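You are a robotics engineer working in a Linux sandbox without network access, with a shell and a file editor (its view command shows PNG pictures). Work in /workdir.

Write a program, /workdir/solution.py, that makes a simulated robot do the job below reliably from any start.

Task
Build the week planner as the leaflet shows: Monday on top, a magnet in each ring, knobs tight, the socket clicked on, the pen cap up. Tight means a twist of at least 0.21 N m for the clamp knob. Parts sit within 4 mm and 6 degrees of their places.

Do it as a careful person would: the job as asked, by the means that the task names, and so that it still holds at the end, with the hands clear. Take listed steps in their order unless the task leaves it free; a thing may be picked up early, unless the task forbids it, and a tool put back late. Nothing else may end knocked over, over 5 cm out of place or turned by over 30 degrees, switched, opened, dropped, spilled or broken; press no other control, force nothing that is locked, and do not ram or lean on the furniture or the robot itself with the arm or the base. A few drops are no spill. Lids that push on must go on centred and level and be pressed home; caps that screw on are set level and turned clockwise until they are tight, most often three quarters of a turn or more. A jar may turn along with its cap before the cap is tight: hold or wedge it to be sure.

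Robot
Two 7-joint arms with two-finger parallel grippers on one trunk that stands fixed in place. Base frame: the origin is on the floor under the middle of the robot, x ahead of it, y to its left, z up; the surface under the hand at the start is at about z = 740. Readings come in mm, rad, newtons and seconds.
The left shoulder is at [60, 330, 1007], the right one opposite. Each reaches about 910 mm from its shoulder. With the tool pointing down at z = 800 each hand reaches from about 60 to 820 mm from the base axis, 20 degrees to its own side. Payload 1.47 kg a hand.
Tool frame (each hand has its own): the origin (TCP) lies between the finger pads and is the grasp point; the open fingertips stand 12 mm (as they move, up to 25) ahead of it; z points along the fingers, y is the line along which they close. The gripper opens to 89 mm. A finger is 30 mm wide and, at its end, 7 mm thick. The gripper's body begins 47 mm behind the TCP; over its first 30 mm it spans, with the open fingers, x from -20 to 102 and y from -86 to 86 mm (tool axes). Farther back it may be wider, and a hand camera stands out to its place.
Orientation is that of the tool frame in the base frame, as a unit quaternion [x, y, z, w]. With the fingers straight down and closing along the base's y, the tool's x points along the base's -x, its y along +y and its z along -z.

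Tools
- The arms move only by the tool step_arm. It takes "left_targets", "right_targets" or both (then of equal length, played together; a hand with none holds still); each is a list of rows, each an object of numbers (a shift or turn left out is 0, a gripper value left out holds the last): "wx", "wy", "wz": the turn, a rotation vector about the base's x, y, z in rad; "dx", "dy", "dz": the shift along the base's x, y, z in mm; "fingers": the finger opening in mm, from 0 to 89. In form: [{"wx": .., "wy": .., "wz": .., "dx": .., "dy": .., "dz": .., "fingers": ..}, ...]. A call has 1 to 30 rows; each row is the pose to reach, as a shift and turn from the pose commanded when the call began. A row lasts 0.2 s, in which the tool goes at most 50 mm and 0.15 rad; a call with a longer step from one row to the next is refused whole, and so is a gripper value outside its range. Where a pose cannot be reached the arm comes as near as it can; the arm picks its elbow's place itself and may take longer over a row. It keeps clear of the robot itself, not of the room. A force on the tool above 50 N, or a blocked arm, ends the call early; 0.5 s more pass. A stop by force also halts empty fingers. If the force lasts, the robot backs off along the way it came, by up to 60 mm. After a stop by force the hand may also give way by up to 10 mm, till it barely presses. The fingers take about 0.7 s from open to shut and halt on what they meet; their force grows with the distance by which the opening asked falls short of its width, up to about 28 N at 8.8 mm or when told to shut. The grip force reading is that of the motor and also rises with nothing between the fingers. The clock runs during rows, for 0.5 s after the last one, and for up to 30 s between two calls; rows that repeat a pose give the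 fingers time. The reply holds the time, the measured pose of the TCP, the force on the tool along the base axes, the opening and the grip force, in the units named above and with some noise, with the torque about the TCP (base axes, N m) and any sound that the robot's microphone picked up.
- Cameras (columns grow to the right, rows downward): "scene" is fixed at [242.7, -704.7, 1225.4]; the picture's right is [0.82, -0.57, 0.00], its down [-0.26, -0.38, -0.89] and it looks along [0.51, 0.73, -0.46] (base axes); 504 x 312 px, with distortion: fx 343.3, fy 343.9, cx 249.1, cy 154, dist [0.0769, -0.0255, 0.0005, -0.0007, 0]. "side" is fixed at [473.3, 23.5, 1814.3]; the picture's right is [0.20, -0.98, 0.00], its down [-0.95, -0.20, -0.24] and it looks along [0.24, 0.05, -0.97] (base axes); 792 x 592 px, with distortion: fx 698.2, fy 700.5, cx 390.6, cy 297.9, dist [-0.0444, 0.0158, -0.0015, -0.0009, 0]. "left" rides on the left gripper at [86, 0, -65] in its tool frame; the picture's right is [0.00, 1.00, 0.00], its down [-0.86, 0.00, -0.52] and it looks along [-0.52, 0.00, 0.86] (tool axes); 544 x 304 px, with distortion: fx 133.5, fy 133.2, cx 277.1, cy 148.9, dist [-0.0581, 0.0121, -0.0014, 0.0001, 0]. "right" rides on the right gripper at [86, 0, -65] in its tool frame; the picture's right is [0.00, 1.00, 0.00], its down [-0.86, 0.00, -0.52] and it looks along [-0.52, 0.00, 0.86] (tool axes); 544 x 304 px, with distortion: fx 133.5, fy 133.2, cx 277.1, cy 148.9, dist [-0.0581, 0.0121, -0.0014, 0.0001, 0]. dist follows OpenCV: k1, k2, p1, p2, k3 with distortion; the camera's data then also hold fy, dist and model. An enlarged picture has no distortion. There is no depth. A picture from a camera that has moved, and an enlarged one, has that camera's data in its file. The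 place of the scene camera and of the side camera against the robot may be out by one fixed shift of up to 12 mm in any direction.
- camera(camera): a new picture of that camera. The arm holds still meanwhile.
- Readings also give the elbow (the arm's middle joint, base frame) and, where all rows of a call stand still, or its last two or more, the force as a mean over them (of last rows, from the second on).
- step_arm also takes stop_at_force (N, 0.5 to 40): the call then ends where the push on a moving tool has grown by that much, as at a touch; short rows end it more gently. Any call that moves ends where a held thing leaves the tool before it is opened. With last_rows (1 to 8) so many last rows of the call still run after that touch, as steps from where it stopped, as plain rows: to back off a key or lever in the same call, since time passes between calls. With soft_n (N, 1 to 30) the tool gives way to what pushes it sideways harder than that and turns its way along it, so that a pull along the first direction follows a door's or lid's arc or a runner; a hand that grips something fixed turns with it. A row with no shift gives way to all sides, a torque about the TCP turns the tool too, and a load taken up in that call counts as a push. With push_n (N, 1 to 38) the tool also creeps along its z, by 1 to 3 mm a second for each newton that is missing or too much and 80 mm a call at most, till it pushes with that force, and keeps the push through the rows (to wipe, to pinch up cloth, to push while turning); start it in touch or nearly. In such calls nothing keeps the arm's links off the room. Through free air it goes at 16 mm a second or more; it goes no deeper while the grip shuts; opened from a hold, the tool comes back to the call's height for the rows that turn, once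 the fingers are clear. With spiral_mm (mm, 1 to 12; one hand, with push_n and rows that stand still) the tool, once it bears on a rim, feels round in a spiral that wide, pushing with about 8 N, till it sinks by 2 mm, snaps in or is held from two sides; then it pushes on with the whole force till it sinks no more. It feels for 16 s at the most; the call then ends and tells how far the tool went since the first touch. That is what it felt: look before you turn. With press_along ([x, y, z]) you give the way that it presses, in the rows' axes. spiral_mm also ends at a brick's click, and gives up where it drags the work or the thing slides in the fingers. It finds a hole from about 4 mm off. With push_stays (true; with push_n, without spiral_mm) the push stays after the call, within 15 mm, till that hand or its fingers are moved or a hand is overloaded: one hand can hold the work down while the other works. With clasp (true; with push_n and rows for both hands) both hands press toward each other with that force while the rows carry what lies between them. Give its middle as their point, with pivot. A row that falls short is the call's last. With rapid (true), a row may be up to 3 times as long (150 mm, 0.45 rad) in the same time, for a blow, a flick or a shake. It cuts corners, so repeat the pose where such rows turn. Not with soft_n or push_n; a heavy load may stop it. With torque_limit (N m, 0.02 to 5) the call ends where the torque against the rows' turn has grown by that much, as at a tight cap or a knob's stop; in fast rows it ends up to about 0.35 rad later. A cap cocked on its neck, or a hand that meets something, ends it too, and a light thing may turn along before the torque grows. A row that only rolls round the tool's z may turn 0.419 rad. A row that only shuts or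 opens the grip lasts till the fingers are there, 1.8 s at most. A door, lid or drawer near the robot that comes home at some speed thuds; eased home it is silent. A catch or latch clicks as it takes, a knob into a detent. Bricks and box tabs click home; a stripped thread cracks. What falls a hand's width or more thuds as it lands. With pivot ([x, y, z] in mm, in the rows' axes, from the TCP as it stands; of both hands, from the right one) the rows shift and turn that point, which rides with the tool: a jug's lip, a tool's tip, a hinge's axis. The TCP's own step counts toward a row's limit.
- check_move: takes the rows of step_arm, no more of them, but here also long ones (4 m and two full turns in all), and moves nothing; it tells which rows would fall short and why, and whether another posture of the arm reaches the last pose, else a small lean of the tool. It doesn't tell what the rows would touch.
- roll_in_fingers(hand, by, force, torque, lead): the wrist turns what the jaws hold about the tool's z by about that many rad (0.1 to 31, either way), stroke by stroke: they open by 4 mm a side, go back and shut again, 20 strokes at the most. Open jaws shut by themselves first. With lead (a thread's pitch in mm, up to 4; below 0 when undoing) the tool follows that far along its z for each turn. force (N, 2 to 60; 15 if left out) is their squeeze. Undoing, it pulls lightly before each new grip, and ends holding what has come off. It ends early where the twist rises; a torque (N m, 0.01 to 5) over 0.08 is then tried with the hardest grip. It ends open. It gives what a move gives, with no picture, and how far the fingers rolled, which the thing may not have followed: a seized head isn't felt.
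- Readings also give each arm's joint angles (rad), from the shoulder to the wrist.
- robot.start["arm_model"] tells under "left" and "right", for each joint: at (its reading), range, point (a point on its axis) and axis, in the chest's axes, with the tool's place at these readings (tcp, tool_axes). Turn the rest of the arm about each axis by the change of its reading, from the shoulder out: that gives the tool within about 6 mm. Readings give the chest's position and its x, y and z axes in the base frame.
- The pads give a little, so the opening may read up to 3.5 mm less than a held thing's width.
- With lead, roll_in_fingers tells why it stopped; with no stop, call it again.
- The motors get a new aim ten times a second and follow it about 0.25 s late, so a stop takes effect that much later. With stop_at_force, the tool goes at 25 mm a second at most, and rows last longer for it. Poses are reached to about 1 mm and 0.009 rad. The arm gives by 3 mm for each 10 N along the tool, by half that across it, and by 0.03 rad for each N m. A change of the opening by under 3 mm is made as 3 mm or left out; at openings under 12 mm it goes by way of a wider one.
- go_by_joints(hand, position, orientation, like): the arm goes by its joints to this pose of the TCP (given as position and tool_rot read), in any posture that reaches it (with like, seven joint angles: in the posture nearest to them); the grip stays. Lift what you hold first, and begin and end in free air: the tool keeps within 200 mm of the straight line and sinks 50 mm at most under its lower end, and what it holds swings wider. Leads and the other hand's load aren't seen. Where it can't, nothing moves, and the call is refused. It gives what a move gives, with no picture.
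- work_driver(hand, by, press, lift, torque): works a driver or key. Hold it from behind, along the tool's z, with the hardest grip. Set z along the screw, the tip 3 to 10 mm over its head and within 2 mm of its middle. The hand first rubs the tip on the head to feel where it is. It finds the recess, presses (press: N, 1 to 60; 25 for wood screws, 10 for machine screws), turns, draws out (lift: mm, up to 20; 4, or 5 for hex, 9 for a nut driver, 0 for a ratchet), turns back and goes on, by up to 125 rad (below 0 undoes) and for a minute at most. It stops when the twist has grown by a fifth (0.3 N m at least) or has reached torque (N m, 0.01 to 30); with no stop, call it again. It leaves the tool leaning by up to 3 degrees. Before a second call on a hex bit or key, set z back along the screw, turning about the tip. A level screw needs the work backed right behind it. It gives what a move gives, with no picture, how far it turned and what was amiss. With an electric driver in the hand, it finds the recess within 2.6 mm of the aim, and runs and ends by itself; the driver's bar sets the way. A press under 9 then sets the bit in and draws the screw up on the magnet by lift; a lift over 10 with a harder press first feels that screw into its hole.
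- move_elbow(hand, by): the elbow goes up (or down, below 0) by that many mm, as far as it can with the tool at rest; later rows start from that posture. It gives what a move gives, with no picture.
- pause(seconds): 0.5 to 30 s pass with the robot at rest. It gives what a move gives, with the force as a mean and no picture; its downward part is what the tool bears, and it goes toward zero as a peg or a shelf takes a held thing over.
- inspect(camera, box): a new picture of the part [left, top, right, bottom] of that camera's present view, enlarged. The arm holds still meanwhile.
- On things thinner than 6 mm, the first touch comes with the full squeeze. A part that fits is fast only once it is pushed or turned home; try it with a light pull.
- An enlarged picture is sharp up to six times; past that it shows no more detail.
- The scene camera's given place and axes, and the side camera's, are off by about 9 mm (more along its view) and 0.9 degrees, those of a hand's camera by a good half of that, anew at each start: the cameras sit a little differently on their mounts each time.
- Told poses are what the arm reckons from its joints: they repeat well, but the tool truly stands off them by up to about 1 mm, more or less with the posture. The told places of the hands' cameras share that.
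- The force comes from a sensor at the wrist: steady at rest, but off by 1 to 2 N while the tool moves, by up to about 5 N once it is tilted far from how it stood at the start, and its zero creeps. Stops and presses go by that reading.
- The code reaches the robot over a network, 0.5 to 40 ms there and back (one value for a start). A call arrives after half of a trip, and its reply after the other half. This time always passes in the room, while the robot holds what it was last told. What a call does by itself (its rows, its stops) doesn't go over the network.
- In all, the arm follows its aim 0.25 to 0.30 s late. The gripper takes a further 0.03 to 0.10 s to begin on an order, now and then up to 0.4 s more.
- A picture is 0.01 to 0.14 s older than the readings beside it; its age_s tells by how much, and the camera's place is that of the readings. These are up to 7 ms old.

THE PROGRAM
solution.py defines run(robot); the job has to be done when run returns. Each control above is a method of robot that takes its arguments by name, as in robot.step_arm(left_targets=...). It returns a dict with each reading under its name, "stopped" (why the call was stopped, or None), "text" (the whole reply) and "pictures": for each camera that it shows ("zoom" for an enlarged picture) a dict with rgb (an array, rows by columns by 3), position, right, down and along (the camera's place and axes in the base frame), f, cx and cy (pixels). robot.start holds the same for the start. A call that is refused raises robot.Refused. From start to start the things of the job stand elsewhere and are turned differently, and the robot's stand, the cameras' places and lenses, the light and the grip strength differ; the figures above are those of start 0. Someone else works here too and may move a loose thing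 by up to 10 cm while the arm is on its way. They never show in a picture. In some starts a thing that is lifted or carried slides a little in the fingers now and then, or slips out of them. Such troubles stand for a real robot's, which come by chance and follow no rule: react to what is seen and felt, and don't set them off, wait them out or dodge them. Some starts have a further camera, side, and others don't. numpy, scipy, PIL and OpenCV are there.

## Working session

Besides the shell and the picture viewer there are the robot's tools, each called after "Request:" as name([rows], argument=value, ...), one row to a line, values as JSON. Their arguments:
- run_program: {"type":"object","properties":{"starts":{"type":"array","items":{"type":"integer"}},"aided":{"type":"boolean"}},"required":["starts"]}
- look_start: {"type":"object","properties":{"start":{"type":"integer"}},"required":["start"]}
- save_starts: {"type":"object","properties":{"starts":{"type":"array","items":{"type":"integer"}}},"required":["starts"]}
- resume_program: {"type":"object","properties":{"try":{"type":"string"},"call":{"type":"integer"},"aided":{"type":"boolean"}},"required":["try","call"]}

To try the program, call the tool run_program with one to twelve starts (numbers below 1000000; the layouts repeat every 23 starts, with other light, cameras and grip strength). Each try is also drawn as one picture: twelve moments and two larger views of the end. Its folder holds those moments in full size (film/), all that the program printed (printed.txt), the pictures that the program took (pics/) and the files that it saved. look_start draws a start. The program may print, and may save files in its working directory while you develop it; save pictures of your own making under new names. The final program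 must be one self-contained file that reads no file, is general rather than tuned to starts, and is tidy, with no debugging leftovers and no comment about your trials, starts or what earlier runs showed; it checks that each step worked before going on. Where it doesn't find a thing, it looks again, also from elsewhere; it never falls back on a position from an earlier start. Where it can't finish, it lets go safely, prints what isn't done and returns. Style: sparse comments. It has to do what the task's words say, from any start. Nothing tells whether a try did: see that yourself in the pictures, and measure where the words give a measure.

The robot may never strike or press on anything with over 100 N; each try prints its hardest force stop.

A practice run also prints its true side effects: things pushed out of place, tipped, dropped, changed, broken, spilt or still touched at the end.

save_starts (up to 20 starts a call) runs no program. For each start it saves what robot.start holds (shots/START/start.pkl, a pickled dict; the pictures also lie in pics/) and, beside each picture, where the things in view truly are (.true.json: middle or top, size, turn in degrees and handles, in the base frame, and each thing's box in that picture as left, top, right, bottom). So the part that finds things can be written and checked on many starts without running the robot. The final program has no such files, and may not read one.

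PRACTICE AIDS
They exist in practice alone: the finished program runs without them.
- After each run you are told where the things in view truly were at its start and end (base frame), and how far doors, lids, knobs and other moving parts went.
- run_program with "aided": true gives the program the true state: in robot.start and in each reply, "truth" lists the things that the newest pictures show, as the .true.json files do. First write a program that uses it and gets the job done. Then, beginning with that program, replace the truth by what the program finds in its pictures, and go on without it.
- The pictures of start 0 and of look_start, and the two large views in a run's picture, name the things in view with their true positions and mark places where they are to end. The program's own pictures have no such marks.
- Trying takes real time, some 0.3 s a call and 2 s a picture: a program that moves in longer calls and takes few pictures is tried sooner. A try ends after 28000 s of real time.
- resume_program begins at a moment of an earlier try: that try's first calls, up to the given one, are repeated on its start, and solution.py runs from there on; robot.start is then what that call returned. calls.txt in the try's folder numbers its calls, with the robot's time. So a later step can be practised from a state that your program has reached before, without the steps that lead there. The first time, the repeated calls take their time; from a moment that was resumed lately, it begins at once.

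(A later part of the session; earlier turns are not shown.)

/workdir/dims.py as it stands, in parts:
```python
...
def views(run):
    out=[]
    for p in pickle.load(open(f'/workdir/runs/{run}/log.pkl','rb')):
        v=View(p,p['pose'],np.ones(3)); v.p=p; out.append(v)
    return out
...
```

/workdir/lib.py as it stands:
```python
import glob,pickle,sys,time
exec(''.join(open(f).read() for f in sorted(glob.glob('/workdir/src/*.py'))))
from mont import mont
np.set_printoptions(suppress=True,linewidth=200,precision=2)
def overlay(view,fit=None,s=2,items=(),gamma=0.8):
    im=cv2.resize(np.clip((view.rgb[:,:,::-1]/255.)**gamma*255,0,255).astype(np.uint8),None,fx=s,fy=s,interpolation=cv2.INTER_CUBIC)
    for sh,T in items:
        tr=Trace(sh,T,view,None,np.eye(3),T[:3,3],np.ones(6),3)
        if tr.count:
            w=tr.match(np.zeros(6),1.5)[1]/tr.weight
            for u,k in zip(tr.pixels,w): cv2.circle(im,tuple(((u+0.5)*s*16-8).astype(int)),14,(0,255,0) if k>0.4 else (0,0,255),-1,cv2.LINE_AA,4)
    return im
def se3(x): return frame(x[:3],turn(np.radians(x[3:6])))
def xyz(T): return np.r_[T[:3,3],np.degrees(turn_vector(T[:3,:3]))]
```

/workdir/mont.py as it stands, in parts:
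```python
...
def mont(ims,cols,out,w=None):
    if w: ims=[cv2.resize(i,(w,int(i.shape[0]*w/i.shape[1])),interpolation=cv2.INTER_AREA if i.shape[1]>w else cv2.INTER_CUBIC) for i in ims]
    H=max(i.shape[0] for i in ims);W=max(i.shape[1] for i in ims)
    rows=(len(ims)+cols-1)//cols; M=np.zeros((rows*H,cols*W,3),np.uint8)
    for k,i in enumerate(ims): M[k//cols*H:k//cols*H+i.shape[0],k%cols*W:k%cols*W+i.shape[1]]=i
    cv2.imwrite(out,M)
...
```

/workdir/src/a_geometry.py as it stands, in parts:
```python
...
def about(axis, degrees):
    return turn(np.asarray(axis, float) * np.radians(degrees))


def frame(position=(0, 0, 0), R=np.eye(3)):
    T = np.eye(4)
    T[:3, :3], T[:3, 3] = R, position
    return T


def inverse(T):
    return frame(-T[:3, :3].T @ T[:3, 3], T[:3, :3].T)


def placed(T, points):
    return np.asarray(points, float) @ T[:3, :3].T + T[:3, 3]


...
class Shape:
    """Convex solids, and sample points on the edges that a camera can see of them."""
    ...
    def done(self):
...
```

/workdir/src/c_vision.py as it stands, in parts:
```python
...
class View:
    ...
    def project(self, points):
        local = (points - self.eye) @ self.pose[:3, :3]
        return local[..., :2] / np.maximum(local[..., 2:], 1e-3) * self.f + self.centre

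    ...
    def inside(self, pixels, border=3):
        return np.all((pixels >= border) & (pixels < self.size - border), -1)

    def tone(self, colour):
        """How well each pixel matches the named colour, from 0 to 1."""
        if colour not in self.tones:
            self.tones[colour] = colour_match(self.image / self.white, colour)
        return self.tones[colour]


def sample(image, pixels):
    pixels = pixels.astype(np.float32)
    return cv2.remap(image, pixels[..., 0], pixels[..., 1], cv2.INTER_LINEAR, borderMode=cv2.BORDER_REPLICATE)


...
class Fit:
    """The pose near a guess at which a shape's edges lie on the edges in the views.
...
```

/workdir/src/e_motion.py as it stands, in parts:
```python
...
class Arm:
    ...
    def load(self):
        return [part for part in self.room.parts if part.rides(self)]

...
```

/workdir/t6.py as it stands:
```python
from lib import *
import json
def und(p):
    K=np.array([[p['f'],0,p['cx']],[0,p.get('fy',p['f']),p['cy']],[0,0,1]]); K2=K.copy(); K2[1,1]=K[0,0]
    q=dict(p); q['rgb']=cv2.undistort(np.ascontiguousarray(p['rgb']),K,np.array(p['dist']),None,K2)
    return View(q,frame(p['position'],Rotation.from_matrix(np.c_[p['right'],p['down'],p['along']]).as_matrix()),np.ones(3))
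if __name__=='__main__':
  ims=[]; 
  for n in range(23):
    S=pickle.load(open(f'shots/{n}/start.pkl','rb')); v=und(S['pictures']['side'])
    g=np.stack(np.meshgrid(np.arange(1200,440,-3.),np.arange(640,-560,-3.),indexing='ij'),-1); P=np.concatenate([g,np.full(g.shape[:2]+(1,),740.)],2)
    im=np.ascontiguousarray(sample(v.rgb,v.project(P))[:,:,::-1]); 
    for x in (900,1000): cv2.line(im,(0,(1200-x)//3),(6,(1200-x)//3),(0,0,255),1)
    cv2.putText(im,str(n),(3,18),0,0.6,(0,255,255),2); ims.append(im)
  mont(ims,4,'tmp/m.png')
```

View /workdir/tmp/m.png

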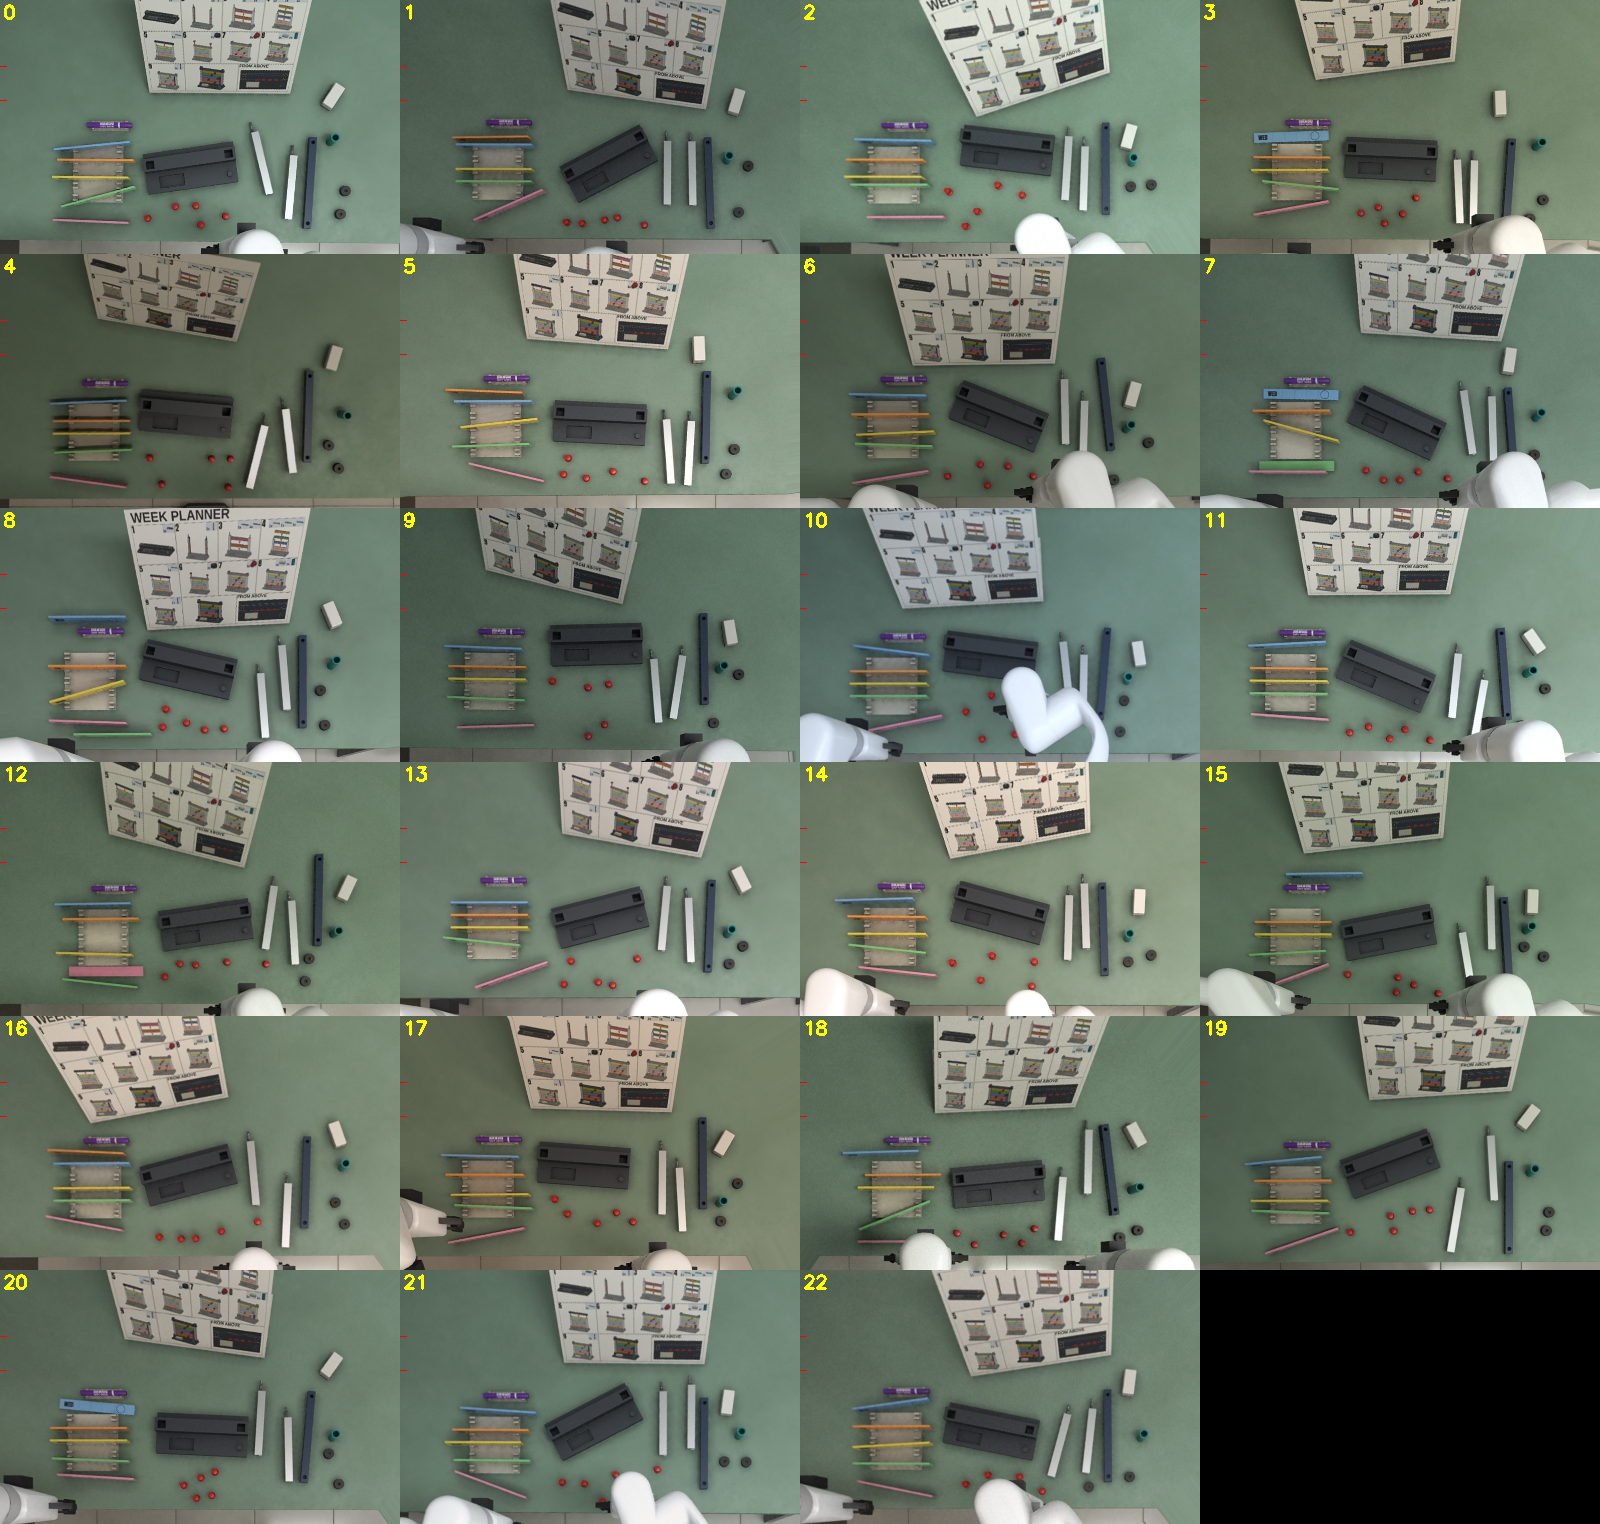

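```bash
cd /workdir && cat > t7.py <<'EOF'
from t6 import *
# colour statistics from the side and scene cameras, by truth
import collections
names=['orange','pink','blue','green','yellow']
st=collections.defaultdict(list)
def hsv(rgb): return cv2.cvtColor(np.asarray(rgb,np.float32).reshape(-1,1,3),cv2.COLOR_RGB2HSV).reshape(-1,3)
box=lambda s:Shape(3).box(*[(-a/2,a/2) for a in s]).done()
for d in sorted(glob.glob('shots/*')):
    S=pickle.load(open(d+'/start.pkl','rb')); v=und(S['pictures']['side']); tr=json.load(open(glob.glob(d+'/pics/*side.true.json')[0])); tr=tr if isinstance(tr,list) else tr['things']
    g=np.stack(np.meshgrid(np.arange(510,850,4.),np.arange(-500,500,4.)),-1); P=np.concatenate([g,np.full(g.shape[:2]+(1,),740.)],2)
    tab=np.median(sample(v.image,v.project(P)).reshape(-1,3),0); st['raw table'].append(hsv(tab)[0]*[1,1,1]); W=tab/[0.8,1,0.8]
    b=[t for t in tr if t['name']=='planner base'][0]; T=frame(b['centre'],about(Z,b['yaw']))
    f=Fit([(Shape(3).box((-135,135),(-60,60),(-18,-5)).box((-135,135),(1,39),(-5,19)).done(),v)],T,(10,10,0,0,0,1.5)); v.pose=T@inverse(f.pose)@v.pose
    k=0
    for t in tr:
        n=t['name']; c=np.array(t['centre']); R=about(Z,t['yaw'])
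        if n=='day strip':
            n=names[k] if sum(x['name']=='day strip' for x in tr)==5 else 'x'; k+=1
            if t['tilt']>10: continue
            f=Fit([(box((224,6,30)),v)],frame(c,R),(2,2,0,0,0,1)); pts=placed(f.pose,[(x,0,15) for x in range(-90,90,5)])
        elif n=='grooved post': pts=c+[0,0,11]+np.outer(np.arange(-60,60,5),R[:,1])
        elif n in('head rail',): pts=c+[0,0,10]+np.outer(np.arange(-60,60,5),R[:,0])
        elif n=='planner base': pts=placed(T,[(x,20,20) for x in range(-90,90,5)])
        elif n=='mini eraser': pts=c+[[0,0,13]]
        elif n=='pin magnet': pts=c+[[0,0,11]]
        elif n=='planner pen': pts=c+[[0,45,7],[0,50,7],[0,-50,7]]
        st[n].append(hsv(np.median(sample(v.image,v.project(pts)[None])[0],0)/W)[0])
    st['wood'].append(hsv(np.median(sample(v.image,v.project(np.array([[x,355,744.] for x in range(600,760,3)]))[None])[0],0)/W)[0])
    h=hsv(sample(v.image,v.project(P))/W); h=h[(abs(h[:,0]-120)<40)&(h[:,1]>0.1)&(h[:,1]<0.3)]; st['table lo'].append(np.percentile(h,2,axis=0)); st['table hi'].append(np.percentile(h,98,axis=0))
for n,a in st.items():
    a=np.array(a); a[:,0]=(a[:,0]+60)%360-60; print(n,len(a),*np.percentile(a,(3,50,97),axis=0).T)
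EOF
python3 t7.py
```

```text
raw table 42 [ 88.04 113.75 149.39] [0.12 0.15 0.19] [ 95.91 115.24 137.98]
planner base 42 [157.42 164.22 169.21] [0.11 0.13 0.14] [0.5  0.54 0.59]
grooved post 84 [114.68 128.33 144.72] [0.08 0.09 0.11] [1.45 1.65 2.18]
head rail 42 [199.12 204.22 206.15] [0.26 0.31 0.34] [0.61 0.65 0.72]
orange 42 [34.59 35.78 37.49] [0.54 0.57 0.6 ] [1.33 1.44 1.5 ]
pin magnet 210 [2.98 3.84 5.89] [0.55 0.72 0.78] [1.11 1.25 1.4 ]
pink 39 [-10.15  -7.06  -3.98] [0.21 0.25 0.27] [1.33 1.43 1.52]
blue 37 [192.72 194.85 196.67] [0.34 0.36 0.38] [1.22 1.29 1.37]
green 41 [112.5  114.56 118.06] [0.34 0.36 0.38] [1.28 1.37 1.46]
yellow 42 [56.39 58.03 59.77] [0.54 0.57 0.6 ] [1.38 1.49 1.55]
planner pen 42 [268.83 270.69 273.42] [0.49 0.57 0.6 ] [0.78 0.86 0.92]
mini eraser 42 [ 89.93  98.06 106.86] [0.11 0.12 0.13] [1.6  1.71 1.85]
wood 42 [60.85 71.5  80.59] [0.18 0.21 0.28] [0.94 1.06 1.22]
table lo 42 [ 83.59  92.72 102.1 ] [0.11 0.12 0.14] [0.41 0.5  0.55]
table hi 42 [138.49 152.86 158.42] [0.22 0.23 0.25] [1.21 1.31 2.09]
```

```bash
cd /workdir && sed -i 's|W=tab/\[0.8,1,0.8\]|W=tab/[0.87,1,0.88]|' t7.py && python3 t7.py && cat > src/b_parts.py <<'EOF'


# ---------------------------------------------------------------- the kit

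# Hue and its tolerance in degrees, then the ranges of saturation and of brightness against the table's.
COLOURS = {
    'red': (0, 14, 0.50, 1.0, 0.45, 2.6), 'orange': (29, 10, 0.40, 0.95, 0.6, 2.6),
    'yellow': (53, 9, 0.38, 1.0, 0.6, 2.6), 'green': (113, 22, 0.25, 0.65, 0.6, 2.6),
    'teal': (176, 13, 0.42, 1.0, 0.3, 2.0), 'blue': (208, 14, 0.24, 0.75, 0.72, 2.6),
    'navy': (220, 18, 0.25, 0.8, 0.15, 0.85), 'purple': (274, 18, 0.38, 1.0, 0.35, 2.0),
    'pink': (341, 13, 0.20, 0.55, 0.6, 2.6), 'wood': (38, 20, 0.11, 0.32, 0.55, 1.6),
    'dark': (0, 400, 0.0, 0.28, 0.0, 0.62), 'silver': (0, 400, 0.0, 0.075, 0.8, 9.0),
    'white': (0, 400, 0.0, 0.16, 1.25, 9.0), 'table': (123, 38, 0.065, 0.24, 0.45, 1.45),
}
TABLE_COLOUR = np.array([0.87, 1.0, 0.88])
DAYS = {'Friday': 'orange', 'Thursday': 'pink', 'Wednesday': 'blue', 'Tuesday': 'green', 'Monday': 'yellow'}


def colour_match(image, colour):
    hue, saturation, value = np.moveaxis(cv2.cvtColor(image.astype(np.float32), cv2.COLOR_RGB2HSV), -1, 0)
    centre, tolerance, pale, vivid, dim, bright = COLOURS[colour]
    slack = [(tolerance - np.abs((hue - centre + 180) % 360 - 180)) / 6, (vivid - saturation) / 0.05 + (vivid == 1),
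             (saturation - pale) / 0.05 + (pale == 0), (value - dim) / 0.12 + (dim == 0), (bright - value) / 0.12]
    return np.clip(np.min(slack, 0) + 0.5, 0, 1).astype(np.float32)
EOF
cat > t8.py <<'EOF'
from t6 import *
from dims import views
PAL=dict(red=(0,0,255),orange=(0,128,255),yellow=(0,255,255),green=(0,255,0),teal=(200,200,0),blue=(255,150,50),navy=(140,0,0),purple=(200,0,150),pink=(200,150,255),wood=(60,110,150),dark=(90,90,90),silver=(200,200,200),white=(255,255,255),table=(30,60,30))
def classes(v):
    t=np.stack([v.tone(c) for c in PAL]); im=np.array(list(PAL.values()),np.uint8)[t.argmax(0)]; im[t.max(0)<0.5]=0; return im
def balance(v):
    g=np.stack(np.meshgrid(np.arange(520,850,6.),np.arange(-550,550,6.)),-1); P=np.concatenate([g,np.full(g.shape[:2]+(1,),740.)],2); uv=v.project(P)
    return np.median(sample(v.image,uv)[v.inside(uv)],0)/TABLE_COLOUR
if __name__=='__main__':
    L=views('010_start0'); W={'left':balance(L[3]),'right':balance(L[7])}; print(W); ims=[]
    for i in (3,7,15,16,21,13,27,28,32):
        v=L[i]; v.white=W[v.p['hand']]; ims.append(classes(v))
    for n,h in ((4,'right'),(10,'right'),(14,'left'),(9,'left'),(17,'right'),(18,'left')):
        v=und(pickle.load(open(f'shots/{n}/start.pkl','rb'))['pictures'][h]); v.white=balance(v); print(v.white); ims.append(classes(v)[:200])
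    mont(ims,3,'tmp/m.png')
EOF
python3 t8.py
```

```text
raw table 42 [ 88.04 113.75 149.39] [0.12 0.15 0.19] [ 95.91 115.24 137.98]
planner base 42 [206.59 213.62 219.73] [0.09 0.11 0.12] [0.53 0.57 0.62]
grooved post 84 [184.56 217.25 272.74] [0.01 0.03 0.05] [1.47 1.68 2.22]
head rail 42 [216.48 218.56 220.29] [0.26 0.32 0.35] [0.67 0.72 0.79]
orange 42 [28.1  29.06 30.4 ] [0.53 0.57 0.59] [1.45 1.57 1.63]
pin magnet 210 [0.4  1.28 2.13] [0.54 0.71 0.78] [1.21 1.36 1.52]
pink 39 [-21.8  -19.27 -17.62] [0.28 0.31 0.33] [1.45 1.56 1.65]
blue 37 [206.47 208.02 209.43] [0.35 0.37 0.39] [1.34 1.42 1.5 ]
green 41 [111.7  114.39 119.02] [0.27 0.3  0.32] [1.28 1.37 1.46]
yellow 42 [48.23 49.7  51.6 ] [0.53 0.57 0.6 ] [1.5  1.62 1.69]
planner pen 42 [270.06 271.82 274.31] [0.54 0.61 0.63] [0.86 0.95 1.01]
mini eraser 42 [28.5  47.78 86.93] [0.02 0.04 0.05] [1.62 1.74 1.87]
wood 42 [35.44 45.88 56.16] [0.13 0.17 0.23] [0.99 1.1  1.29]
table lo 42 [105.3  112.62 118.67] [0.11 0.12 0.13] [0.52 0.59 0.65]
table hi 42 [138.59 142.75 147.61] [0.16 0.17 0.19] [1.2  1.28 1.37]
{'left': array([132.7 , 130.25, 128.41]), 'right': array([120.34, 118.25, 112.12])}
[133.34 122.03 111.94]
[116.78 116.51 116.57]
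[139.41 123.9  117.61]
[113.61 111.25 108.5 ]
[111.53 103.87  96.07]
[87.08 83.98 77.33]
```

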